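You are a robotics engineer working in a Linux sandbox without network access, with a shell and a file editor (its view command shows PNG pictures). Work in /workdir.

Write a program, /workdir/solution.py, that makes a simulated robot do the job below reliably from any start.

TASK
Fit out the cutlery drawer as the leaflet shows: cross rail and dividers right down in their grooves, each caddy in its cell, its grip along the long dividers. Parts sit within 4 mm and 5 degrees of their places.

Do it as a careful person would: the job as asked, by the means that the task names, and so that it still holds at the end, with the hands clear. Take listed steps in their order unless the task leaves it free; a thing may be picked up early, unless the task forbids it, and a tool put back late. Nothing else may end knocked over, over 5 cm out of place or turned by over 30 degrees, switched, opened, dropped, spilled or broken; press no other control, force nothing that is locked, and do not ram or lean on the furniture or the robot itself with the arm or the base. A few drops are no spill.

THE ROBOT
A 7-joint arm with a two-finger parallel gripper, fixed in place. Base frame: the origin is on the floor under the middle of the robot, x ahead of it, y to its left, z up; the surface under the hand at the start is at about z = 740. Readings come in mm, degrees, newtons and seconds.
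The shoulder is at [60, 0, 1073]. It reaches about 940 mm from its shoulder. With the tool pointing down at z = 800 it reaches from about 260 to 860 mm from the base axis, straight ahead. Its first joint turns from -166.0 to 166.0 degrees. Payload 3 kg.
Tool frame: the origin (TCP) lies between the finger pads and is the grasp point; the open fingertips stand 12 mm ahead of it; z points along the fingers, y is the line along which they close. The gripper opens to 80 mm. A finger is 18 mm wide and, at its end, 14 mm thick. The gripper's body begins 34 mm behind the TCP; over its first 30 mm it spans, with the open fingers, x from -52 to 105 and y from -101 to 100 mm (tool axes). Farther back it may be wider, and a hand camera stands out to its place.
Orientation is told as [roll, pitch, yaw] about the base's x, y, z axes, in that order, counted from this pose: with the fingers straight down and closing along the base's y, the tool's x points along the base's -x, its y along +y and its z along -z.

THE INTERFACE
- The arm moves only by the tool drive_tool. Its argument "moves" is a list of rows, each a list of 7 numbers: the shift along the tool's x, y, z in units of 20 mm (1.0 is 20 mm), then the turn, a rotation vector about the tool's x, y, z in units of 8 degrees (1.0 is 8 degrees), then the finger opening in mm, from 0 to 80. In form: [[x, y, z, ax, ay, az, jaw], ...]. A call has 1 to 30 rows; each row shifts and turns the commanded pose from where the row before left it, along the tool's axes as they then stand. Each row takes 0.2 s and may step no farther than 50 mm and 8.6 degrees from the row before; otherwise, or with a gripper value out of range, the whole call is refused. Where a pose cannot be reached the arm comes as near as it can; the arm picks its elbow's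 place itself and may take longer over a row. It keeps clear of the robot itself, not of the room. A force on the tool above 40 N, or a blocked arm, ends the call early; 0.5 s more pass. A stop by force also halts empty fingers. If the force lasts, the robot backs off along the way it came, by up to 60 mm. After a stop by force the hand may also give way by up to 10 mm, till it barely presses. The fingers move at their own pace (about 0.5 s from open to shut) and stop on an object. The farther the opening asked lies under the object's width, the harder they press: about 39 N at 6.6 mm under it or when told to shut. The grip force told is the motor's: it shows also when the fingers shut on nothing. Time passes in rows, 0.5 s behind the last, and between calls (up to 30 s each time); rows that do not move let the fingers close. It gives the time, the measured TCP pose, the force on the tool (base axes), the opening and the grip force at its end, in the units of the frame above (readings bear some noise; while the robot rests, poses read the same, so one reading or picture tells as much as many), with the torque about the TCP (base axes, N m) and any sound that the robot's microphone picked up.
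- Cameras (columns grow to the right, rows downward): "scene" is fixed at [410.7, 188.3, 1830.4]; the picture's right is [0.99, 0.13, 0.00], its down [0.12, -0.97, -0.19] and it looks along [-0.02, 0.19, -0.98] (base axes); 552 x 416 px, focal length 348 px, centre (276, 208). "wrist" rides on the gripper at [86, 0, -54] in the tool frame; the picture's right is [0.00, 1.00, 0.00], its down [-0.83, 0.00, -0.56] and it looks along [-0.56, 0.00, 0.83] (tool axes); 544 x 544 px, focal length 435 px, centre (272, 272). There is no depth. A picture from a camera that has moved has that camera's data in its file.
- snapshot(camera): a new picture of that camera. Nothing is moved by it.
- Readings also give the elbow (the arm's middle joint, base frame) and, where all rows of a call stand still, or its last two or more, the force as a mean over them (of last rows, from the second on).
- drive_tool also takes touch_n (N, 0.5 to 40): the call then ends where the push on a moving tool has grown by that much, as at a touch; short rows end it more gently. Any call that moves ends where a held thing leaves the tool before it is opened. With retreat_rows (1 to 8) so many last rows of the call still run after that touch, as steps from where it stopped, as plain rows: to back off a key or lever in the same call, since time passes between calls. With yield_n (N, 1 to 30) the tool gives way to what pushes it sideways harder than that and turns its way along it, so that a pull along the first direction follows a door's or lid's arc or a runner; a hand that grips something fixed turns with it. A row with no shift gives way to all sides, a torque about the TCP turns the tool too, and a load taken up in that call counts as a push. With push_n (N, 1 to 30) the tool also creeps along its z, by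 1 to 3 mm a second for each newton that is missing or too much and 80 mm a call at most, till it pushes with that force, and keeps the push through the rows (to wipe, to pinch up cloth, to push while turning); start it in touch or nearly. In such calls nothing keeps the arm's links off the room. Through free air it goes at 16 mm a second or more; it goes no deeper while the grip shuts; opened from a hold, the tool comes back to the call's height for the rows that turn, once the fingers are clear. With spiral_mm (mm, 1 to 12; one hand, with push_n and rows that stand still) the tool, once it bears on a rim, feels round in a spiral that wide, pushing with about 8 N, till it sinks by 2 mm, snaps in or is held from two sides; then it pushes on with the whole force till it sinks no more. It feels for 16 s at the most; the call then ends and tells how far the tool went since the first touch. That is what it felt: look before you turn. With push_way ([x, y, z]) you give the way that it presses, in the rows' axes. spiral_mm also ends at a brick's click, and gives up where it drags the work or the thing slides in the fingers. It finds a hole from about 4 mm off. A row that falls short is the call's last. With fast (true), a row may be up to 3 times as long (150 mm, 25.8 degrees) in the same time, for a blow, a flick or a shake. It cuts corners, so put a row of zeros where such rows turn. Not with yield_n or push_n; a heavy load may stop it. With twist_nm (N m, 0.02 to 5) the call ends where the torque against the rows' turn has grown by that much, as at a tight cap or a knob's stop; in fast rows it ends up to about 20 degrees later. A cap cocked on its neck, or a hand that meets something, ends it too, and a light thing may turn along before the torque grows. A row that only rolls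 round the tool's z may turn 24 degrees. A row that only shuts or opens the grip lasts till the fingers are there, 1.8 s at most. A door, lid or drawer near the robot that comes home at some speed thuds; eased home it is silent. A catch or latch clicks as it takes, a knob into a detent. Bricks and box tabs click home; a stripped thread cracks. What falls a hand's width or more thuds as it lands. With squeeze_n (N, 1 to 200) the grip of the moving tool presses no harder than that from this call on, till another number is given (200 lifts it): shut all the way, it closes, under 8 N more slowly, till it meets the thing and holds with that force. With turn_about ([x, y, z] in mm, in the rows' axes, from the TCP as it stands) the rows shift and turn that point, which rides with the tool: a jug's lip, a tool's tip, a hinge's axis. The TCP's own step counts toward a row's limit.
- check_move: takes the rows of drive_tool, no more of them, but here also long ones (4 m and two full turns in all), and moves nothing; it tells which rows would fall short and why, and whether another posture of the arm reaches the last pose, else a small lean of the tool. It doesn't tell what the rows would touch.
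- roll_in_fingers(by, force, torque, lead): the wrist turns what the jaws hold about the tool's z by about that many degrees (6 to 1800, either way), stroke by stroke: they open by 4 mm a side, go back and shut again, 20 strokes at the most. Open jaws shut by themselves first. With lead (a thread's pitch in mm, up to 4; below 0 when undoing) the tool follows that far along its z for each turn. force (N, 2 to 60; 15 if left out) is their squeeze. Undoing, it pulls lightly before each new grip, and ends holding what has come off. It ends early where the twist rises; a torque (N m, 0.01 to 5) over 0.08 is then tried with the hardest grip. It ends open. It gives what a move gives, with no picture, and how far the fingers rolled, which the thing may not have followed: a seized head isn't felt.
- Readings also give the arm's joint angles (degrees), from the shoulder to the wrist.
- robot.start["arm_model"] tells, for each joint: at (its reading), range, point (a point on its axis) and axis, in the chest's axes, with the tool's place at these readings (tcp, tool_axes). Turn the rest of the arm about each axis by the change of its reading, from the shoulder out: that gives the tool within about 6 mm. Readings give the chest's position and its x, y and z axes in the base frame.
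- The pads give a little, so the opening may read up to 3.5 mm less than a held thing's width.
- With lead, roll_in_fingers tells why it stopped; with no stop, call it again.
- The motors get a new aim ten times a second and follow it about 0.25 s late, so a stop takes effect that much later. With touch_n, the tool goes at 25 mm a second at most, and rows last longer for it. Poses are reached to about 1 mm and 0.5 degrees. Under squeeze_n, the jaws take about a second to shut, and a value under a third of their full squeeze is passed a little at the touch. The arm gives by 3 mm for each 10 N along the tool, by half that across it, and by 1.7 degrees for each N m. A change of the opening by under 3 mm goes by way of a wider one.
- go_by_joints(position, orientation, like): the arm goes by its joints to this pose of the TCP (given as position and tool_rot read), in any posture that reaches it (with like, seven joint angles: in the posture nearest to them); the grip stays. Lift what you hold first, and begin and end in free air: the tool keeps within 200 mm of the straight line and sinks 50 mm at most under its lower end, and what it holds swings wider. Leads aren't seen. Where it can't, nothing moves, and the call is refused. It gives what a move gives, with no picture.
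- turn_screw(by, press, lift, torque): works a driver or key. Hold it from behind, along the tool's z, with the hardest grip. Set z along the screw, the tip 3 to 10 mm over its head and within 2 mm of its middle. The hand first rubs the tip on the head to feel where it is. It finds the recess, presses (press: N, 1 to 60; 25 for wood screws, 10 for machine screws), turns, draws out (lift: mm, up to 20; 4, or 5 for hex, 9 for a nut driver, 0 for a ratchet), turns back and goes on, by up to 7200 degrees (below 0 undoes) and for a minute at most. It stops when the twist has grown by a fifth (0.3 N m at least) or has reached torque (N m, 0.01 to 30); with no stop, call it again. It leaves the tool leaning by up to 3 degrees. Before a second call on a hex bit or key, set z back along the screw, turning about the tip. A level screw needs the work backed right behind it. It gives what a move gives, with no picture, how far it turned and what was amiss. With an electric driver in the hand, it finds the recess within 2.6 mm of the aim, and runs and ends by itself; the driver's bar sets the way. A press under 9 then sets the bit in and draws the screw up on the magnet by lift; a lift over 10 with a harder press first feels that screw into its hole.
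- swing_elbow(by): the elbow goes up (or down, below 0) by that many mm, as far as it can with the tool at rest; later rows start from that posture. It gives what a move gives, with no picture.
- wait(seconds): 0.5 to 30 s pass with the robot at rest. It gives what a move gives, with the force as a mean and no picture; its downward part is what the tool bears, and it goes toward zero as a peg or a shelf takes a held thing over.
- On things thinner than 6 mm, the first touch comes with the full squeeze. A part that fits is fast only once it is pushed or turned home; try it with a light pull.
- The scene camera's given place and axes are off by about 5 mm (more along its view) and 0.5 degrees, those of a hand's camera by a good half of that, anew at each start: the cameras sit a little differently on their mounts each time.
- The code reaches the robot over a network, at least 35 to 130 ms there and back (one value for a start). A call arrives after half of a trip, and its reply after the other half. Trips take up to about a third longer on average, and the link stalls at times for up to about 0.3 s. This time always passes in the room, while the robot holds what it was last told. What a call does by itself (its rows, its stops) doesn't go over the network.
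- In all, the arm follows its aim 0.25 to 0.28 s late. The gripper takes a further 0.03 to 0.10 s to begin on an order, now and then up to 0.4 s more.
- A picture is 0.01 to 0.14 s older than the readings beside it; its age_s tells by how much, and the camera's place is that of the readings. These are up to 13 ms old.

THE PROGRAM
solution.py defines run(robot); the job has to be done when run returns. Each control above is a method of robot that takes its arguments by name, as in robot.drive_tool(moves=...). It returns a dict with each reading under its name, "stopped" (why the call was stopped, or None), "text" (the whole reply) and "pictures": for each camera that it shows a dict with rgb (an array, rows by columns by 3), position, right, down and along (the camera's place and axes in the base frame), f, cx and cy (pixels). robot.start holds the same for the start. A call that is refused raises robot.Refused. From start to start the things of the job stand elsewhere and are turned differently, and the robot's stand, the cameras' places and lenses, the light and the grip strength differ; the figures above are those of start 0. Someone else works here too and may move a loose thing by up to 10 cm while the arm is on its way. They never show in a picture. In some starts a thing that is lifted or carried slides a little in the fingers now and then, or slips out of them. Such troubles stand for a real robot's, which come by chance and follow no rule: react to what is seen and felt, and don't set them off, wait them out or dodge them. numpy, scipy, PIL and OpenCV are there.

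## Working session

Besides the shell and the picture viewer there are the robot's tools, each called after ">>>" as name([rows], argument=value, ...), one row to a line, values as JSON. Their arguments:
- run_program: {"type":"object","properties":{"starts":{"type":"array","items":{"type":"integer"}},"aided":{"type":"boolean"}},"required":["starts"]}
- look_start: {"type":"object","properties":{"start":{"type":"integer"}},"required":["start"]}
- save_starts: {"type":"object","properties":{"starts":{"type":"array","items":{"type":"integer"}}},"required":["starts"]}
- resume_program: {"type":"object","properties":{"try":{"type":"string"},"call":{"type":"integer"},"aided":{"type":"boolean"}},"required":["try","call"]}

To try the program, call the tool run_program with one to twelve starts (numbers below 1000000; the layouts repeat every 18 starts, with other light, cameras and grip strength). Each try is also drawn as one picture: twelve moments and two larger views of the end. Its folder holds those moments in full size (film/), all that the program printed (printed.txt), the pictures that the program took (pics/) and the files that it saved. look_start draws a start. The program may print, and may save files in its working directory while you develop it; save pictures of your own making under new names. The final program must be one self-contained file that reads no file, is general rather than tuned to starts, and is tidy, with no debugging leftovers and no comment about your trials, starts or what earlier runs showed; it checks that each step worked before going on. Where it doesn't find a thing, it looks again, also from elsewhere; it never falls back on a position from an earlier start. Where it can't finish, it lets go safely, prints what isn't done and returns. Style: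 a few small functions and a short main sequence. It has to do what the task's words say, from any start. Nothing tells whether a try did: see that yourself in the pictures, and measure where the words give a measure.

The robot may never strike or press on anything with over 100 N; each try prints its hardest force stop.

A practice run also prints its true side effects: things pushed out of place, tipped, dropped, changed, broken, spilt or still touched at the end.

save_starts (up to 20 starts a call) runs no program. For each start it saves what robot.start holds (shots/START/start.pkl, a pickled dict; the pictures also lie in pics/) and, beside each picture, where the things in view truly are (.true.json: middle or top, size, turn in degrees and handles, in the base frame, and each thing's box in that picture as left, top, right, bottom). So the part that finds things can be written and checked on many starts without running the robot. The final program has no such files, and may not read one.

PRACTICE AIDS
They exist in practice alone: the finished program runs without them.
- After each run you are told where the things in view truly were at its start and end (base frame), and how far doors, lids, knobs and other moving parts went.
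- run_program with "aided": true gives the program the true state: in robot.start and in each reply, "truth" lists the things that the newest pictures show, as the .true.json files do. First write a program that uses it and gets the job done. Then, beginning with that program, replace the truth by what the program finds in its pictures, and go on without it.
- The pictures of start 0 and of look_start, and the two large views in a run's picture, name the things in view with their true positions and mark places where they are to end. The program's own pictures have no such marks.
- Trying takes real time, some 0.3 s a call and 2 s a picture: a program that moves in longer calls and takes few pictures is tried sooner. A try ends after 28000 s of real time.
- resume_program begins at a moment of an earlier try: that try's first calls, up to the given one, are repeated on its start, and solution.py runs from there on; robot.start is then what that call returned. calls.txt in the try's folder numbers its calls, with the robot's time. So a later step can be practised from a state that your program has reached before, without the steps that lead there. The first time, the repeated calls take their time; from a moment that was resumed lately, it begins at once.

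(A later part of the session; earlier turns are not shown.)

>>> run_program(starts=[3,4,5,8,11,12,13,16], aided=true)

```text
start 3: the program ran to its end; ended at 973 s after 401 calls; force stops 0; side effects: none; picture: runs/023_start3/film.png
truly, at the start (base frame, mm): cutlery drawer box middle [389.0, 428.0, 782.0], turned -43.0 degrees; notched cross rail middle [195.0, 564.0, 774.0], turned 45.0 degrees; long divider middle [89.0, 671.0, 774.0], turned 45.0 degrees; long divider middle [124.0, 636.0, 774.0], turned 45.0 degrees; long divider middle [160.0, 600.0, 774.0], turned 45.0 degrees; short divider middle [488.0, 141.0, 774.0], turned 45.0 degrees; short divider middle [544.0, 85.0, 774.0], turned 45.0 degrees; green caddy middle [528.0, 212.0, 775.0], turned 123.0 degrees; white caddy middle [651.0, 102.0, 775.0], turned 126.0 degrees; white caddy middle [614.0, 355.0, 775.0], turned 14.0 degrees; green caddy middle [769.0, 245.0, 772.0], turned -152.0 degrees; cutlery drawer parts board middle [142.0, 618.0, 752.0], turned -45.0 degrees
truly, at the end (base frame, mm): cutlery drawer box middle [389.0, 428.0, 782.0], turned -43.0 degrees; notched cross rail middle [452.0, 497.0, 773.0], turned -43.0 degrees; long divider middle [89.0, 671.0, 774.0], turned 45.0 degrees; long divider middle [124.0, 636.0, 774.0], turned 45.0 degrees; long divider middle [160.0, 600.0, 774.0], turned 45.0 degrees; green caddy middle [528.0, 212.0, 775.0], turned 123.0 degrees; white caddy middle [651.0, 102.0, 775.0], turned 126.0 degrees; white caddy middle [614.0, 355.0, 775.0], turned 14.0 degrees; green caddy middle [769.0, 245.0, 772.0], turned -152.0 degrees; cutlery drawer parts board middle [142.0, 618.0, 752.0], turned -45.0 degrees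; cutlery drawer leaflet middle [631.0, 681.0, 873.0], turned -42.0 degrees; cutlery drawer parts board middle [590.0, 187.0, 752.0], turned -45.0 degrees
drop 0 10 12
1 seated; ['test drop', 'fingers missed the cross rail', 'fingers missed the cross rail', 'fingers missed the cross rail', 'fingers missed the cross rail', 'fingers missed the cross rail']

start 4: the program ran to its end; ended at 364 s after 204 calls; force stops 0; side effects: none; picture: runs/023_start4/film.png
truly, at the start (base frame, mm): cutlery drawer box middle [299.0, 410.0, 782.0], turned -44.0 degrees; notched cross rail middle [109.0, 551.0, 774.0], turned 44.0 degrees; long divider middle [4.0, 658.0, 774.0], turned 44.0 degrees; long divider middle [39.0, 622.0, 774.0], turned 44.0 degrees; long divider middle [74.0, 586.0, 774.0], turned 44.0 degrees; short divider middle [425.0, 121.0, 774.0], turned 46.0 degrees; short divider middle [483.0, 66.0, 774.0], turned 46.0 degrees; green caddy middle [511.0, 206.0, 775.0], turned 135.0 degrees; white caddy middle [654.0, 91.0, 772.0], turned 36.0 degrees; white caddy middle [497.0, 294.0, 775.0], turned -50.0 degrees; green caddy middle [653.0, 213.0, 775.0], turned 62.0 degrees; cutlery drawer parts board middle [527.0, 169.0, 752.0], turned -44.0 degrees
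truly, at the end (base frame, mm): cutlery drawer box middle [299.0, 410.0, 782.0], turned -44.0 degrees; notched cross rail middle [364.0, 477.0, 773.0], turned 136.0 degrees; long divider middle [4.0, 658.0, 774.0], turned 44.0 degrees; long divider middle [269.0, 475.0, 773.0], turned 46.0 degrees; long divider middle [317.0, 428.0, 773.0], turned 46.0 degrees; short divider middle [425.0, 121.0, 774.0], turned 46.0 degrees; short divider middle [483.0, 66.0, 774.0], turned 46.0 degrees; green caddy middle [511.0, 206.0, 775.0], turned 135.0 degrees; white caddy middle [654.0, 91.0, 772.0], turned 36.0 degrees; white caddy middle [497.0, 294.0, 775.0], turned -50.0 degrees; green caddy middle [653.0, 213.0, 775.0], turned 62.0 degrees; cutlery drawer parts board middle [57.0, 604.0, 752.0], turned -46.0 degrees; cutlery drawer leaflet middle [586.0, 657.0, 873.0], turned -53.0 degrees; cutlery drawer parts board middle [527.0, 169.0, 752.0], turned -44.0 degrees
drop 2 0 9
3 seated; ['test drop']

start 5: the program ran to its end; ended at 373 s after 204 calls; force stops 0; side effects: none; picture: runs/023_start5/film.png
truly, at the start (base frame, mm): cutlery drawer box middle [382.0, 490.0, 782.0], turned -42.0 degrees; notched cross rail middle [200.0, 644.0, 774.0], turned 44.0 degrees; long divider middle [95.0, 751.0, 774.0], turned 44.0 degrees; long divider middle [130.0, 715.0, 774.0], turned 44.0 degrees; long divider middle [165.0, 680.0, 774.0], turned 44.0 degrees; short divider middle [488.0, 212.0, 774.0], turned 45.0 degrees; short divider middle [544.0, 156.0, 774.0], turned 45.0 degrees; green caddy middle [549.0, 328.0, 775.0], turned -146.0 degrees; white caddy middle [653.0, 195.0, 775.0], turned -73.0 degrees; white caddy middle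 [656.0, 450.0, 771.0], turned -90.0 degrees; green caddy middle [744.0, 290.0, 775.0], turned 93.0 degrees; cutlery drawer parts board middle [590.0, 258.0, 752.0], turned -45.0 degrees
truly, at the end (base frame, mm): cutlery drawer box middle [382.0, 490.0, 782.0], turned -42.0 degrees; notched cross rail middle [444.0, 559.0, 773.0], turned 138.0 degrees; long divider middle [95.0, 751.0, 774.0], turned 44.0 degrees; long divider middle [349.0, 552.0, 773.0], turned 48.0 degrees; long divider middle [400.0, 509.0, 773.0], turned 48.0 degrees; short divider middle [488.0, 212.0, 774.0], turned 45.0 degrees; short divider middle [544.0, 156.0, 774.0], turned 45.0 degrees; green caddy middle [549.0, 328.0, 775.0], turned -146.0 degrees; white caddy middle [653.0, 195.0, 775.0], turned -73.0 degrees; white caddy middle [656.0, 450.0, 771.0], turned -90.0 degrees; green caddy middle [744.0, 290.0, 775.0], turned 93.0 degrees; cutlery drawer leaflet middle [652.0, 668.0, 873.0], turned -45.0 degrees; cutlery drawer parts board middle [147.0, 697.0, 752.0], turned -46.0 degrees; cutlery drawer parts board middle [590.0, 258.0, 752.0], turned -45.0 degrees
drop 2 0 9
3 seated; ['test drop']

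start 8: the program ran to its end; ended at 284 s after 154 calls; force stops 0; side effects: none; picture: runs/023_start8/film.png
truly, at the start (base frame, mm): cutlery drawer box middle [378.0, 419.0, 782.0], turned -44.0 degrees; notched cross rail middle [225.0, 597.0, 774.0], turned 44.0 degrees; long divider middle [120.0, 705.0, 774.0], turned 44.0 degrees; long divider middle [155.0, 669.0, 774.0], turned 44.0 degrees; long divider middle [190.0, 633.0, 774.0], turned 44.0 degrees; short divider middle [488.0, 142.0, 774.0], turned 45.0 degrees; short divider middle [544.0, 85.0, 774.0], turned 45.0 degrees; green caddy middle [477.0, 204.0, 775.0], turned 151.0 degrees; white caddy middle [636.0, 108.0, 775.0], turned -111.0 degrees; white caddy middle [643.0, 328.0, 775.0], turned 11.0 degrees; green caddy middle [726.0, 182.0, 775.0], turned 158.0 degrees; cutlery drawer parts board middle [590.0, 188.0, 752.0], turned -45.0 degrees
truly, at the end (base frame, mm): cutlery drawer box middle [378.0, 419.0, 782.0], turned -44.0 degrees; notched cross rail middle [443.0, 486.0, 773.0], turned 136.0 degrees; long divider middle [120.0, 705.0, 774.0], turned 44.0 degrees; long divider middle [395.0, 438.0, 773.0], turned 46.0 degrees; long divider middle [292.0, 546.0, 765.0], turned 46.0 degrees; short divider middle [488.0, 142.0, 774.0], turned 45.0 degrees; short divider middle [544.0, 85.0, 774.0], turned 45.0 degrees; green caddy middle [477.0, 204.0, 775.0], turned 151.0 degrees; white caddy middle [636.0, 108.0, 775.0], turned -111.0 degrees; white caddy middle [643.0, 328.0, 775.0], turned 11.0 degrees; green caddy middle [726.0, 182.0, 775.0], turned 158.0 degrees; cutlery drawer leaflet middle [623.0, 620.0, 873.0], turned -46.0 degrees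; cutlery drawer parts board middle [172.0, 651.0, 752.0], turned -46.0 degrees; cutlery drawer parts board middle [590.0, 188.0, 752.0], turned -45.0 degrees
drop 1 5 9
2 seated; ['test drop']

start 11: the program ran to its end; ended at 1205 s after 1049 calls; force stops 0; side effects: none; picture: runs/023_start11/film.png
truly, at the start (base frame, mm): cutlery drawer box middle [360.0, 540.0, 782.0], turned -43.0 degrees; notched cross rail middle [198.0, 710.0, 774.0], turned 43.0 degrees; long divider middle [95.0, 819.0, 774.0], turned 43.0 degrees; long divider middle [129.0, 783.0, 774.0], turned 43.0 degrees; long divider middle [163.0, 746.0, 774.0], turned 43.0 degrees; short divider middle [460.0, 227.0, 774.0], turned 51.0 degrees; short divider middle [522.0, 177.0, 774.0], turned 51.0 degrees; green caddy middle [482.0, 317.0, 775.0], turned -14.0 degrees; white caddy middle [568.0, 235.0, 775.0], turned -130.0 degrees; white caddy middle [552.0, 433.0, 775.0], turned -82.0 degrees; green caddy middle [679.0, 356.0, 775.0], turned 168.0 degrees; cutlery drawer parts board middle [556.0, 284.0, 752.0], turned -39.0 degrees
truly, at the end (base frame, mm): cutlery drawer box middle [361.0, 539.0, 782.0], turned -43.0 degrees; notched cross rail middle [242.0, 675.0, 751.0], turned 44.0 degrees; long divider middle [95.0, 819.0, 774.0], turned 43.0 degrees; long divider middle [129.0, 783.0, 774.0], turned 43.0 degrees; long divider middle [163.0, 746.0, 774.0], turned 43.0 degrees; green caddy middle [482.0, 317.0, 775.0], turned -14.0 degrees; white caddy middle [568.0, 235.0, 775.0], turned -130.0 degrees; white caddy middle [552.0, 433.0, 775.0], turned -82.0 degrees; green caddy middle [679.0, 356.0, 775.0], turned 168.0 degrees; cutlery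 drawer parts board middle [146.0, 764.0, 752.0], turned -47.0 degrees; cutlery drawer leaflet middle [647.0, 749.0, 873.0], turned -56.0 degrees
GAVE UP the cross rail is out of reach
0 seated; ['arm was stopped: stopped in row 7: the', 'cross rail is out of reach', 'cross rail is out of reach', 'cross rail is out of reach', 'cross rail is out of reach', 'cross rail is out of reach']

start 12: the program ran to its end; ended at 1712 s after 722 calls; force stops 0; side effects: none; picture: runs/023_start12/film.png
truly, at the start (base frame, mm): cutlery drawer box middle [388.0, 425.0, 782.0], turned -46.0 degrees; notched cross rail middle [210.0, 564.0, 774.0], turned 46.0 degrees; long divider middle [103.0, 669.0, 774.0], turned 46.0 degrees; long divider middle [138.0, 634.0, 774.0], turned 46.0 degrees; long divider middle [174.0, 599.0, 774.0], turned 46.0 degrees; short divider middle [478.0, 138.0, 774.0], turned 45.0 degrees; short divider middle [534.0, 82.0, 774.0], turned 45.0 degrees; green caddy middle [541.0, 200.0, 775.0], turned -7.0 degrees; white caddy middle [610.0, 123.0, 775.0], turned -158.0 degrees; white caddy middle [651.0, 357.0, 771.0], turned 61.0 degrees; green caddy middle [752.0, 235.0, 774.0], turned 161.0 degrees; cutlery drawer parts board middle [156.0, 617.0, 752.0], turned -44.0 degrees
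truly, at the end (base frame, mm): cutlery drawer box middle [388.0, 425.0, 782.0], turned -46.0 degrees; notched cross rail middle [455.0, 489.0, 773.0], turned 134.0 degrees; long divider middle [103.0, 668.0, 774.0], turned 46.0 degrees; long divider middle [139.0, 634.0, 774.0], turned 46.0 degrees; long divider middle [212.0, 511.0, 805.0], turned 134.0 degrees; short divider middle [478.0, 138.0, 774.0], turned 45.0 degrees; short divider middle [534.0, 82.0, 774.0], turned 45.0 degrees; green caddy middle [541.0, 200.0, 775.0], turned -7.0 degrees; white caddy middle [610.0, 123.0, 775.0], turned -158.0 degrees; white caddy middle [651.0, 357.0, 771.0], turned 61.0 degrees; green caddy middle [752.0, 235.0, 774.0], turned 161.0 degrees; cutlery drawer parts board middle [157.0, 616.0, 752.0], turned -44.0 degrees; cutlery drawer leaflet middle [647.0, 628.0, 873.0], turned -45.0 degrees
drop 1 2 8
GAVE UP the fingers missed the long divider
1 seated; ['test drop', 'fingers missed the long divider', 'fingers missed the long divider', 'fingers missed the long divider', 'fingers missed the long divider', 'fingers missed the long divider']

start 13: the program ran to its end; ended at 401 s after 231 calls; force stops 0; side effects: none; picture: runs/023_start13/film.png
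truly, at the start (base frame, mm): cutlery drawer box middle [283.0, 453.0, 782.0], turned -45.0 degrees; notched cross rail middle [133.0, 607.0, 774.0], turned 45.0 degrees; long divider middle [27.0, 713.0, 774.0], turned 45.0 degrees; long divider middle [62.0, 678.0, 774.0], turned 45.0 degrees; long divider middle [97.0, 643.0, 774.0], turned 45.0 degrees; short divider middle [375.0, 168.0, 774.0], turned 39.0 degrees; short divider middle [425.0, 106.0, 774.0], turned 39.0 degrees; green caddy middle [447.0, 254.0, 775.0], turned -66.0 degrees; white caddy middle [512.0, 186.0, 775.0], turned 141.0 degrees; white caddy middle [509.0, 358.0, 775.0], turned -15.0 degrees; green caddy middle [676.0, 420.0, 766.0], turned 151.0 degrees; cutlery drawer parts board middle [482.0, 203.0, 752.0], turned -51.0 degrees
truly, at the end (base frame, mm): cutlery drawer box middle [282.0, 452.0, 782.0], turned -45.0 degrees; notched cross rail middle [348.0, 519.0, 773.0], turned 135.0 degrees; long divider middle [27.0, 713.0, 774.0], turned 45.0 degrees; long divider middle [253.0, 517.0, 773.0], turned 45.0 degrees; long divider middle [300.0, 470.0, 773.0], turned 45.0 degrees; short divider middle [425.0, 106.0, 774.0], turned 39.0 degrees; green caddy middle [447.0, 254.0, 775.0], turned -66.0 degrees; white caddy middle [512.0, 186.0, 775.0], turned 141.0 degrees; white caddy middle [509.0, 358.0, 775.0], turned -15.0 degrees; green caddy middle [676.0, 420.0, 766.0], turned 151.0 degrees; cutlery drawer parts board middle [80.0, 660.0, 752.0], turned -45.0 degrees; cutlery drawer parts board middle [482.0, 203.0, 752.0], turned -51.0 degrees; cutlery drawer leaflet middle [547.0, 710.0, 873.0], turned -43.0 degrees
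drop 2 7 9
3 seated; ['test drop', 'long divider slid in the fingers']

start 16: the program ran to its end; ended at 203 s after 98 calls; force stops 0; side effects: none; picture: runs/023_start16/film.png
truly, at the start (base frame, mm): cutlery drawer box middle [418.0, 519.0, 782.0], turned -40.0 degrees; notched cross rail middle [271.0, 709.0, 774.0], turned 43.0 degrees; long divider middle [170.0, 820.0, 774.0], turned 43.0 degrees; long divider middle [203.0, 783.0, 774.0], turned 43.0 degrees; long divider middle [237.0, 746.0, 774.0], turned 43.0 degrees; short divider middle [532.0, 234.0, 774.0], turned 46.0 degrees; short divider middle [589.0, 178.0, 774.0], turned 46.0 degrees; green caddy middle [598.0, 316.0, 775.0], turned -44.0 degrees; white caddy middle [666.0, 178.0, 775.0], turned -75.0 degrees; white caddy middle [659.0, 404.0, 775.0], turned 14.0 degrees; green caddy middle [711.0, 271.0, 775.0], turned -60.0 degrees; cutlery drawer parts board middle [220.0, 765.0, 752.0], turned -47.0 degrees
truly, at the end (base frame, mm): cutlery drawer box middle [418.0, 519.0, 782.0], turned -40.0 degrees; notched cross rail middle [479.0, 590.0, 773.0], turned 140.0 degrees; long divider middle [170.0, 820.0, 774.0], turned 43.0 degrees; long divider middle [203.0, 783.0, 774.0], turned 43.0 degrees; long divider middle [237.0, 746.0, 774.0], turned 43.0 degrees; short divider middle [532.0, 234.0, 774.0], turned 46.0 degrees; short divider middle [589.0, 178.0, 774.0], turned 46.0 degrees; green caddy middle [598.0, 316.0, 775.0], turned -44.0 degrees; white caddy middle [666.0, 178.0, 775.0], turned -75.0 degrees; white caddy middle [659.0, 404.0, 775.0], turned 14.0 degrees; green caddy middle [711.0, 271.0, 775.0], turned -60.0 degrees; cutlery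 drawer parts board middle [220.0, 765.0, 752.0], turned -47.0 degrees; cutlery drawer parts board middle [634.0, 281.0, 752.0], turned -44.0 degrees; cutlery drawer leaflet middle [716.0, 762.0, 873.0], turned -50.0 degrees
drop 0 0 12
1 seated; ['test drop']
```

```bash
cd /workdir; ls; wc -l src/*.py; cat src/e_job.py
```

```text
dev
pics
runs
shots
solution.py
src
src_v1
src_v2
start0
tools_view.py
  305 src/a_vision.py
  153 src/b_arm.py
  143 src/c_find.py
   86 src/c_seat.py
   91 src/d_grips.py
  348 src/e_job.py
 1126 total


# ---------------------------------------------------------------- the job

PLAN = [(RAIL, [("wood", pose((0, RAIL_Y, FLOOR)))]),
        (LONG, [("wood", pose((x, 0, FLOOR), 90)) for x in (0, -PITCH, PITCH)]),
        (SHORT, [("wood", pose((x, SHORT_Y, FLOOR))) for x in (-33, 33)]),
        (CADDY, [(colour, pose((x, CELL_Y, FLOOR), 90))
                 for colour, x in (("green", -99), ("white", -33), ("white", 33), ("green", 99))])]


class Job:
    def __init__(self, arm):
        self.arm, self.drawer = arm, find_drawer(arm)
        self.table = self.drawer.T[2, 3]
        self.placed = []        # the parts that are in, in the drawer's frame
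        self.loose = []         # the parts seen standing about
        self.held = None        # the part in the fingers, in the hand's frame
        self.lost = None        # the last part handled, where it was last known to be
        self.origin = None      # where the held part stood
        self.chance = np.random.default_rng(0)

    def contents(self):
        return [Thing(part.shape, self.drawer.T @ part.T) for part in self.placed]

    def things(self):
        return [self.drawer, *self.contents(), *self.loose]

    # ------------------------------------------------------------ the drawer

    def sight_drawer(self, views):
        """Corrects the drawer's pose by new pictures; seeks it anew if it has been moved."""
        for view in views:
            view.riders += [Thing(self.held.shape, view.hand @ self.held.T)] if self.held else []
        before = self.drawer.T
        quality = fit(views, self.drawer, [2, 2, 0, 0, 0, 1], self.contents(), reaches=(8, 5, 3, 2, 2))
        print('  drawer', round(quality, 2), offset(before, self.drawer.T))
        if quality < 0.6:
            self.drawer = find_drawer(self.arm, self.placed, [before])

    def view_drawer(self):
        views = [self.arm.look(apply(self.drawer.T, np.array([[0, 15, 40]]))[0], 300, turn, 62) for turn in (45, -30)]
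        self.sight_drawer(views)
        return views

    def draw_near(self):
        """Pulls the empty drawer a little nearer if its far places are beyond the arm."""
        arm, T = self.arm, self.drawer.T
        lack = max(norm(((T @ slot)[:3, 3] - SHOULDER)[:2]) - (838 if shape is CADDY else 783)
                   for shape, slots in PLAN for _, slot in slots)
        if lack > 0:
            near_wall = T if (T[:3, 3] - SHOULDER) @ T[:3, 1] > 0 else T @ HALF_TURN
            start, touch, end = (near_wall @ pose((33, y, RIM - 5), 90) for y in (-105, -125, -125 - min(lack, 40)))
            arm.jaw = 4
            arm.go(raised(start, 80))
            arm.go(start, step=20)
            arm.move(touch, step=5)
            arm.move(end, step=4)
            print('  pulled', lack, arm.wrench.ravel(), arm.stopped)
            arm.go(arm.H @ pose((8, 0, 0)))
            arm.go(raised(arm.H, 80))
            self.drawer = find_drawer(arm, self.placed, [pose((end - touch)[:3, 3]) @ T])

    # ------------------------------------------------------------ finding the next part

    def look_round(self, spot, distance):
        self.arm.jaw, turn = 80, self.chance.uniform(-25, 25)
        return [self.arm.look(spot, distance, turn + side, slope) for side, slope in ((-50, 65), (10, 85), (70, 65))]

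    def survey(self, shape, spot, awry):
        """Notes the parts of one kind that stand around a spot and, if asked for, those that lie awry."""
        if awry:
            self.view_drawer()
        spot = np.r_[spot[:2], self.table + 35]
        search = Search(self.look_round(spot, 420), shape, spot, [self.drawer, *self.contents()])
        self.loose = search.standing(inside=awry) + (search.lying(self.lost.T if self.lost else pose(spot)) if awry else [])
        self.loose.sort(key=lambda part: (part.merit < 0.3, tilt(part.T) < 20, norm(part.middle() - self.drawer.middle())))
        print('seek', shape.name, awry, [(p.shape.name[:2], p.colour[:2], int(100 * p.quality), int(100 * p.rating), p.middle(), int(tilt(p.T))) for p in self.loose])

    def confirm(self, part, slot):
        """Corrects a part's pose by a close look; False if it isn't there."""
        arm, grip, before = self.arm, self.top_grip(part, slot), part.T
        if grip is None:
            views = self.look_round(part.middle(), 240 + part.shape.radius)
            quality = fit(views, part, [3, 3, 3, 5, 5, 5], self.things())
            search = Search(views, part.shape, part.middle(), self.things())
            print('  rating', search.rate(search.edge_maps(1), part.T[None])[0])
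        else:
            arm.jaw, H = OPENING[part.shape], part.T @ inv(grip)
            arm.go(raised(H, 100))
            arm.go(H @ pose((0, 0, 75)))
            views = [arm.snap()]
            if part.shape is CADDY:
                wander(views, part, [2, 2, 3, 4, 4, 2], self.things(), blurs=(5, 4, 3, 2, 1.5))
                quality = fit(views, part, [3, 3, 3, 5, 5, 3], self.things(), reaches=(6, 4, 3, 2))
            else:
                levels = [z for z in self.table + np.array([0, BOARD, RIM, PANEL]) if abs(z - part.T[2, 3]) < 4]
                part.T = pose((*part.T[:2, 3], [*levels, part.T[2, 3]][0]), heading(part.T))
                quality = fit(views, part, [3, 3, 0, 0, 0, 2], self.things(), reaches=(8, 6, 4, 3, 2))
        print('  close', len(views), round(quality, 2), part.middle(), tilt(part.T), 'moved', offset(before, part.T))
        return quality > (0.45 if grip is None and part.shape is CADDY else 0.5)

    def seek(self, shape, slots):
        """The next part of a kind and its slot: the part that was lost, else the one best seen beside the drawer."""
        sides = sorted(apply(self.drawer.T, np.array([[330, 0, 40], [-330, 0, 40]])), key=bearing,
                       reverse=shape in (RAIL, LONG))
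        around = apply(self.drawer.T, np.array([[0, 0, 0], [-260, 220, 0], [260, 220, 0], [-560, 50, 0], [560, 50, 0]]))
        looks = [(spot, False) for spot in sides] + [(spot, True) for spot in (*sides, *around)]
        for look in [None, self.lost and (self.lost.middle(), True), *looks]:
            if look:
                self.survey(shape, *look)
            for part in self.loose[:]:
                free = [slot for slot in slots if part.shape is shape and slot.colour == part.colour]
                if free:
                    self.loose.remove(part)
                    if self.confirm(part, free[0].T):
                        self.lost = part
                        return part, free[0]
        raise Trouble(f"no {shape.name} is found")

    # ------------------------------------------------------------ gripping

    def has_room(self, H, width, part):
        """Whether the open hand can get to pose H at a part."""
        before, tips = H @ pose((0, 0, 60)), fingers(H, min(80, width + 14), FINGERTIP)
        return (all(map(reachable, (H, before, raised(H, 105))))
                and min(tip.lowest() for tip in tips) > part.lowest() - 1 and Thing(HAND, H).lowest() > self.table + 10
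                and clear(H, [part, *self.things()]) and clear(before, self.things())
                and not any(tip.touches(thing) for tip in tips for thing in self.things()))

    def homes(self, shape, slot, grip, slack=0):
        """The hand poses that would put a part so gripped in its slot, the best first."""
        ends = [self.drawer.T @ slot @ turn @ inv(grip) for turn in [np.eye(4), HALF_TURN][:1 if shape is LONG else 2]]
        ends = [H for H in ends if reachable(H, slack) and reachable(raised(H, 130), slack)
                and clear(raised(H, slack / 2), [self.drawer, *self.contents()])]
        return sorted(ends, key=lambda H: abs(twist(H) + 25) - 400 * (shape is CADDY) * (H[:3, 0] @ self.drawer.T[:3, 1]))

    def top_grip(self, part, slot):
        """The best grip that takes a standing part straight to its slot, if there is one."""
        if part.shape is SHORT and tilt(part.T) > 90:
            part.T = part.T @ UPSIDE_DOWN
        if tilt(part.T) > 16 or part.shape is not CADDY and (tilt(part.T) > 7 or abs(part.T[2, 0]) * part.shape.radius > 3):
            return None
        options = [(cost + abs(twist(part.T @ inv(grip)) + 25) / 200, grip) for cost, grip in top_grips(part.shape)]
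        for _, grip in sorted(options, key=lambda option: option[0]):
            H = part.T @ inv(grip)
            if self.has_room(H, 6, part) and Thing(HAND, H).lowest() > self.table + 28 and self.homes(part.shape, slot, grip):
                return grip
        return None

    def grasp(self, part, grip, width):
        """Shuts the fingers on a part and checks that it is between them."""
        self.arm.set_jaw(0)
        print('  grip', self.arm.width, self.arm.wrench.ravel())
        if abs(self.arm.width - width + 0.3) > 2 + width / 25:
            self.arm.set_jaw(min(80, self.arm.width + 14))
            raise Trouble(f"the fingers missed the {part.shape.name}")
        self.held = Thing(part.shape, grip, part.colour)

    def pick(self, part, grip):
        """Grips a standing part from above and lifts it. Returns its marks in the hand."""
        arm, shape, H = self.arm, part.shape, part.T @ inv(grip)
        arm.jaw = OPENING[shape]
        arm.go(H @ pose((0, 0, 75)))
        arm.go(H @ pose((0, 0, 25)), exact=True)
        if not arm.move(H, touch_n=6):
            raise Trouble("the hand met something")
        self.grasp(part, motion(offset(arm.H, H) * [1, 0, 1, 0, 1, 0]) @ grip, 4 if shape is CADDY else 8)
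        view = arm.snap()
        if shape is not CADDY:
            part.T = view.hand @ self.held.T
            fit([view], part, [0, 1, 0, 0, 0, 0], reaches=(10, 6, 4))
            self.held.T = inv(view.hand) @ part.T
        self.origin = None if over_drawer(self.drawer, part.middle(), 0) else arm.H @ self.held.T
        print('  held', offset(np.eye(4), self.held.T))
        arm.go(raised(arm.H, 105), step=25)
        return marks(view, shape, self.held.T)

    # ------------------------------------------------------------ standing a part up anew

    def route(self, H):
        """The way down to a hand pose. A hand that is to lean far is turned high over the table."""
        if tilt(H) < 30:
            return [raised(H, 105)]
        hub = (pose(SHOULDER, bearing(self.drawer.T[:3, 3])) @ pose((500, 0, 90)))[:3, 3]
        turned = pose(hub - H[:3, 3]) @ H
        above = [raised(H, dz) for dz in (260, 180) if reachable(raised(H, dz))] + [raised(H, 105)]
        return [pose(hub, twist(turned) + bearing(hub) + 45), turned, above[0]]

    def turn_for(self, part, stands):
        """A grip by which a part can be taken and set down on one of the stands."""
        grips = sorted(any_grips(part), key=lambda grip: grip[0] + self.chance.uniform(0, 12))
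        grips = itertools.islice((grip for grip in grips if self.has_room(grip[1], grip[3], part)), 250)
        options = [(cost + tilt(T @ inv(grip)), H, grip, width, T) for cost, H, grip, width in grips
                   for T in self.drawer.T @ stands if tilt(T @ inv(grip)) < 100]
        checks = 0
        for _, H, grip, width, T in sorted(options, key=lambda option: option[0]):
            if checks < 60 and self.has_room(T @ inv(grip), width, Thing(part.shape, T)):
                checks += 1
                if all(self.arm.can_follow([*self.route(H @ pose((0, 0, 60))), H]) for H in (T @ inv(grip), H)):
                    yield H, grip, width, T

    def plan_turns(self, part):
        upright, halfway = upright_stands(part.shape), halfway_stands(part.shape)
        turns = itertools.chain(
            ([turn] for turn in self.turn_for(part, upright)),
            ([first, second] for stand in halfway
             for second in itertools.islice(self.turn_for(Thing(part.shape, self.drawer.T @ stand), upright), 1)
             for first in self.turn_for(part, [stand])))
        return next(turns, None)

    def restand(self, part):
        """Stands a part that is awry or far off upright on the drawer's front panel, in one turn or two."""
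        turns = self.plan_turns(part)
        if not turns:
            raise Trouble(f"the {part.shape.name} is out of reach")
        for H, grip, width, T in turns:
            print('  turn', width, tilt(H), tilt(T @ inv(grip)), offset(np.eye(4), inv(grip)), offset(self.drawer.T, T))
            self.arm.jaw, self.lost = min(80, width + 14), Thing(part.shape, H @ grip)
            for A in (*self.route(H @ pose((0, 0, 60))), H @ pose((0, 0, 60)), H @ pose((0, 0, 25))):
                self.arm.go(A)
            self.arm.move(H, step=2.5, touch_n=5)
            self.grasp(part, grip, width)
            for A in self.route(H)[::-1]:
                self.arm.go(A, step=25)
            self.set_down(T)

    def set_down(self, T):
        """Sets the held part down at pose T, pressing it lightly onto what bears it, and draws the hand back."""
        arm, H = self.arm, T @ inv(self.held.T)
        for A in self.route(H):
            arm.go(A, step=25)
        arm.go(raised(H, 30), exact=True, step=25)
        borne = not arm.move(raised(H, -15), step=2, touch_n=5)
        print('  set down', offset(H, arm.H), arm.wrench.ravel())
        if not borne or arm.H[2, 3] > H[2, 3] + 11:
            raise Trouble(f"the {self.held.shape.name} can't be set down")
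        self.lost, self.held = Thing(self.held.shape, T, self.held.colour), None
        self.loose = [self.lost]
        arm.set_jaw(min(80, arm.width + 10))
        arm.go(arm.H @ pose((0, 0, 60)), step=15)
        for A in self.route(arm.H)[::-1]:
            arm.go(A)

    # ------------------------------------------------------------ putting a part in

    def exact_slot(self, shape, slot):
        """A slot's pose in the drawer, given the play of the parts that it is made of."""
        if shape is LONG:
            return pose((self.placed[0].T[:3, 3] - [0, RAIL_Y, FLOOR]) * [0.5, 0.5, 0]) @ slot
        if shape is SHORT:
            grooves = [(part.T @ pose((SHORT_Y, 0, 0)))[:3, 3] for part in self.placed if part.shape is LONG]
            left, right = sorted((at for at in grooves if abs(at[0] - slot[0, 3]) < 40), key=lambda at: at[0])
            return pose((*(left + right)[:2] / 2, FLOOR), np.degrees(np.arctan2(*(right - left)[1::-1])))
        return slot

    def put(self, slot, seen):
        """Carries the held part to its slot, checks that it hasn't slid in the fingers, and seats it."""
        arm, held, shape = self.arm, self.held, self.held.shape
        H = self.homes(shape, slot, held.T, slack=6)[0]
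        arm.go(raised(pose(self.drawer.T[:3, :3] @ (-slot[:3, 3] * [0.5, 1, 0])) @ H, 130), step=35)
        views = [arm.snap()]
        arm.go(raised(H, 85))
        views.append(arm.snap())
        now = marks(views[-1], shape, held.T)
        shifts = [abs(now.get(point, 99) - miss) for point, miss in seen.items()]
        print('  width', arm.width, 'marks', np.array(shifts) if shape is not CADDY else '')
        if arm.width < 2:
            raise Trouble(f"the {shape.name} slipped out")
        if shape is CADDY:
            held.T = in_hand(views[-1], shape, held.T)
        elif shifts and np.median(shifts) > 3:
            raise Trouble(f"the {shape.name} slid in the fingers")
        self.sight_drawer(views)
        homes = self.homes(shape, self.exact_slot(shape, slot), held.T, slack=6)
        if not homes:
            raise Trouble(f"the {shape.name} can't be put in as it is held")
        Seating(arm, shape, homes[0] @ held.T, held.T).run()
        self.lost, self.held = Thing(shape, self.drawer.T @ slot), None
        arm.set_jaw(min(16, OPENING[shape]))
        arm.go(raised(arm.H, 90), step=20)

    def inspect(self, shape, slot):
        """Checks by eye that a part sits in its slot, and notes where the parts in the drawer now are."""
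        self.arm.jaw = 80
        self.placed.append(Thing(shape, slot))
        views = self.view_drawer()
        things = self.contents()
        for part, thing in zip(self.placed, things):
            fit(views, thing, [1, 0.5, 0, 0, 0, 0.3], [self.drawer, *(other for other in things if other is not thing)])
            part.T = inv(self.drawer.T) @ thing.T
        quality = fit(views, things[-1], [1, 0.5, 2, 0.3, 1, 0.3], [self.drawer, *things[:-1]])
        miss = offset(self.drawer.T @ slot, things[-1].T)
        print('    inspect', shape.name, round(quality, 2), miss)
        if quality < 0.45 or norm(miss[:3]) > 3.5 or norm(miss[3:]) > 3:
            self.placed.pop()
            raise Trouble(f"the {shape.name} doesn't sit right")
        self.lost = None

    def free_hand(self):
        """After a step has failed: draws the hand back, and stands what it still holds where it came from or on the drawer."""
        arm, self.loose = self.arm, []
        if self.held and arm.width < 2:
            self.lost, self.held = Thing(self.held.shape, arm.H @ self.held.T), None
        if not self.held:
            arm.move(arm.H @ pose((0, 0, 30)), step=15)
        for H in self.route(arm.H)[::-1]:
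            arm.go(H, step=20)
        if self.held:
            if arm.width < 10:
                self.held.T = in_hand(arm.snap(), self.held.shape, self.held.T)
            stand, self.origin = self.origin, None
            if stand is None or not reachable(stand @ inv(self.held.T), slack=6):
                self.view_drawer()
                hands = [T @ inv(self.held.T) for T in self.drawer.T @ upright_stands(self.held.shape)]
                stand = min(hands, key=lambda H: tilt(H) + abs(twist(H)) / 9 + 999 * (not reachable(H))) @ self.held.T
            self.set_down(stand)

    def fill(self, shape, slots):
        """Puts in the parts of one kind, trying anew where a step fails."""
        slots, trouble = [Thing(shape, T, colour) for colour, T in slots], None
        for _ in range(len(slots) + 12):
            try:
                if trouble:
                    self.free_hand()
                trouble = None
                part, slot = self.seek(shape, slots)
                print('PART', shape.name, part.colour)
                grip = self.top_grip(part, slot.T)
                if grip is None:
                    self.restand(part)
                    continue
                self.put(slot.T, self.pick(part, grip))
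                self.inspect(shape, slot.T)
                slots.remove(slot)
                if not slots:
                    return
            except Trouble as error:
                print('TROUBLE', error)
                trouble = error
        raise trouble or Trouble(f"a {shape.name} won't stand")


def run(robot):
    job = Job(Arm(robot))
    job.draw_near()
    for shape, slots in PLAN:
        job.fill(shape, slots)
```

```bash
cd /workdir; cat src/d_grips.py; cat dev/build.sh dev/trail.py dev/drop.py dev/tg.py
```

```text
# ---------------------------------------------------------------- ways to hold a part

HAND = Shape("hand", [(-53, 53, -102, 102, 33, 100), (-107, -53, -32, 32, 33, 90), (-55, 55, -55, 55, 100, 260)])
FINGERTIP = Shape("fingertip", [(-9, 9, 0, 15, -12, 8), (-10, 10, 4, 22, 8, 33)])
OPENING = {RAIL: 22, LONG: 22, SHORT: 22, CADDY: 13}
LANDMARKS = {RAIL: [-131, -PITCH, 0, PITCH, 131], LONG: [-137, SHORT_Y, 137], SHORT: [-30, 30], CADDY: [-26, 26]}


def clear(H, things):
    return not any(Thing(HAND, H).touches(thing) for thing in things)


def top_grips(shape):
    """Grips from above, fit for putting a part in, with a landmark in view: (cost, the part's pose in the hand)."""
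    depths = {CADDY: (16, 7), SHORT: (17, 8)}.get(shape, (22, 15, 8))
    for turn, along, pitch, depth in itertools.product((0, 180), range(-100, 101, 4), range(-20, 21, 4), depths):
        marks = (np.array(LANDMARKS[shape]) - along) * np.cos(np.radians(turn))
        if (abs(along) < shape.high[0] - (27 if depth < 20 else 70) and abs(marks).min() > 15
                and ((-70 < marks) & (marks < -8 - depth)).any()):
            yield abs(along) / 5 + abs(pitch) - depth, inv(pose((along, 0, shape.high[2] - depth), turn, pitch))


def pinches(shape):
    """Where the fingers can close on a part: (a frame with y along their closing, the width there)."""
    if shape is CADDY:
        for at in (-16, 0, 16):
            yield from ((pose((at, 0, 44)), 4), (pose((at, 0, 25)), 55), (pose((0, at, 25), 90), 59))
        return
    for at in np.linspace(-1, 1, 3 if shape is SHORT else 9) * (shape.high[0] - 14):
        yield from ((pose((at, 0, z)), 8) for z in (12, 38))
        yield from ((pose((at, y, 25), roll=90), 50) for y in (-2, 2))
    if shape is SHORT:
        yield from ((pose((0, y, z), 90), 60.5) for y in (-2, 2) for z in (8, 25, 42))


def any_grips(part):
    """All grips on a part as it lies: (cost, the hand's pose, the part's pose in the closed hand, the width)."""
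    for (frame, width), turn, pitch, back in itertools.product(pinches(part.shape), (0, 180), range(0, 360, 10), (0, 10)):
        held = frame @ pose(yaw=turn, pitch=pitch) @ pose((0, 0, back))
        for roll in (0, -16, 16, -32, 32) if width < 5 else [0]:
            H = part.T @ held @ pose(roll=roll)
            if tilt(H) < 95:
                yield tilt(H) + abs(roll) + back + norm(frame[:3, 3] - part.shape.centre) / 3, H, inv(held), width


def upright_stands(shape):
    """Poses in the drawer's frame where a part can stand to be gripped anew: on the front panel or the back wall."""
    ledges = (-154, PANEL), (141, RIM)
    if shape in (RAIL, LONG):
        return [pose((0, *ledge), yaw) for ledge in ledges for yaw in (0, 180)]
    flips = [np.eye(4), UPSIDE_DOWN][:1 if shape is CADDY else 2]
    return [pose((x, *ledge), yaw) @ flip for ledge in ledges for x in (-100, 33, 100) for yaw in range(0, 360, 30) for flip in flips]


def halfway_stands(shape):
    """Where a part can rest between two quarter turns: a long one on end in the drawer, against a side wall."""
    x, y, _ = shape.high
    if shape in (RAIL, LONG):
        return [pose((116.5 * side, -89, FLOOR), pitch=5 * side) @ pose(yaw=yaw, pitch=90 * end) @ pose((-x * end, 0, -25))
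                for side in (-1, 1) for yaw in (-90, 90) for end in (-1, 1)]
    return [pose((0, -154, PANEL + half), yaw, roll=90) @ pose((0, 0, -20), turn) for yaw in (-90, 90)
            for turn, half in ((0, y), (90, x), (180, y), (270, x)) if shape is CADDY]


def marks(view, shape, grip):
    """How many pixels the cross edges of a held part lie off their places."""
    part = Thing(shape.whole, view.hand @ grip)
    points, uv, normal, weight = view.trace(part, (), 8)
    miss = ((view.project(apply(part.T, points)) - uv) * normal).sum(1)
    return {tuple(point): miss for point, miss, normal, weight in zip(points, miss, normal, weight)
            if abs(normal[1]) > 0.95 and weight > 0.3}


def in_hand(view, shape, grip):
    """The held part's pose in the hand as a picture shows it, sought ever farther from where it was gripped."""
    found, chance = [], np.random.default_rng(0)
    for drop in [0, *range(20)]:
        slide = motion([0, 0, -drop, 0, 0, 0] + chance.normal(size=6) * [1, 0, 0, 0, 1, 0] * min(drop, 3))
        part = Thing(shape.whole if shape is SHORT else shape, view.hand @ slide @ grip)
        wander([view], part, [2, 0.3, 2, 0, 2, 0], blurs=(6, 4, 3, 2))
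        quality = fit([view], part, [3, 1, 3, 0, 3, 0], reaches=(8, 5, 4, 3))
        T = inv(view.hand) @ part.T
        misses = np.array([*marks(view, shape, T).values()])
        aside = abs((T @ inv(grip))[0, 3])
        found.append((quality + (abs(misses) < 1.5).sum() / (100 if shape is CADDY else 40) - aside / 25 - drop / 400, T))
    DEBUG.append(found)
    quality, T = max(found, key=lambda option: option[0])
    print('  in hand', round(quality, 2), offset(grip, T))
    return T
cd /workdir; cat src/*.py $(for f in "$@"; do echo dev/$f.py; done) dev/trail.py > solution.py; python3 -c "import solution"; date


import pickle, traceback, builtins
VERBOSE = True
np.set_printoptions(suppress=True, linewidth=200, precision=1)
_run = run
_lines = []
_log = []
def print(*a):
    _lines.append(' '.join(' '.join(map(str, a)).split()))
def run(robot):
    log = _log; log.clear(); _lines.clear()
    class Rec:
        start = robot.start
        def __getattr__(s, k): return getattr(robot, k)
        def snapshot(s, camera):
            o = robot.snapshot(camera=camera); print('#%d' % len(log))
            pic = dict(o['pictures'][camera]); pic['rgb'] = cv2.imencode('.png', np.asarray(pic['rgb']))[1]
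            log.append((camera, pic, _arm[0].width, _arm[0].mount, o.get('truth'))); return o
    _arm = []
    init = Arm.__init__
    def spy(self, r):
        _arm.append(self); init(self, r)
    Arm.__init__ = spy
    try:
        _run(Rec())
    except Trouble as t:
        builtins.print('GAVE UP', t)
    except Exception:
        builtins.print(traceback.format_exc()[-400:])
    finally:
        Arm.__init__ = init
        pickle.dump(log, open('log.pkl', 'wb'))
        open('log.txt', 'w').write('\n'.join(_lines) + '\n')
        builtins.print(sum(l.startswith('seated') for l in _lines), 'seated;', [l[12:50] for l in _lines if l.startswith('TROUBLE')][:6])


# experiment: let one part of a chosen kind fall on the way, and go on until that kind is in
def _drop_run(robot):
    seed = int(abs(robot.start['pictures']['scene']['rgb'].astype(int).sum())) % 100000
    rng = np.random.default_rng(seed)
    job = Job(Arm(robot)); arm = job.arm
    target = int(rng.choice(TARGETS)); count = [0]; put = job.put
    def faulty(slot, seen):
        count[0] += 1
        if count[0] != target + 1: return put(slot, seen)
        H = job.homes(job.held.shape, slot, job.held.T, slack=6)[0]
        path = between(arm.H, raised(pose(job.drawer.T[:3, :3] @ (-slot[:3, 3] * [0.5, 1, 0])) @ H, 130), 35)
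        k = rng.integers(0, len(path) + 1) if rng.random() < .6 else 0
        arm.aim = arm.H
        rows = arm.rows(path[:k + 1 if k else 0], 2)
        for r in rows[max(k - 1, 0):]: r[6] = 11.
        arm.note(robot.drive_tool(moves=rows)); arm.set_jaw(0)
        print('DROP', k, len(path)); builtins.print('drop', target, k, len(path))
        raise Trouble('the test drop')
    job.put = faulty
    job.draw_near()
    done = 0
    for shape, slots in PLAN:
        job.fill(shape, slots[:target + 1 - done] if shape is LONG else slots); done += len(slots)
        if done > target: break
run = _drop_run
TARGETS = [0, 0, 1, 1, 2]
```

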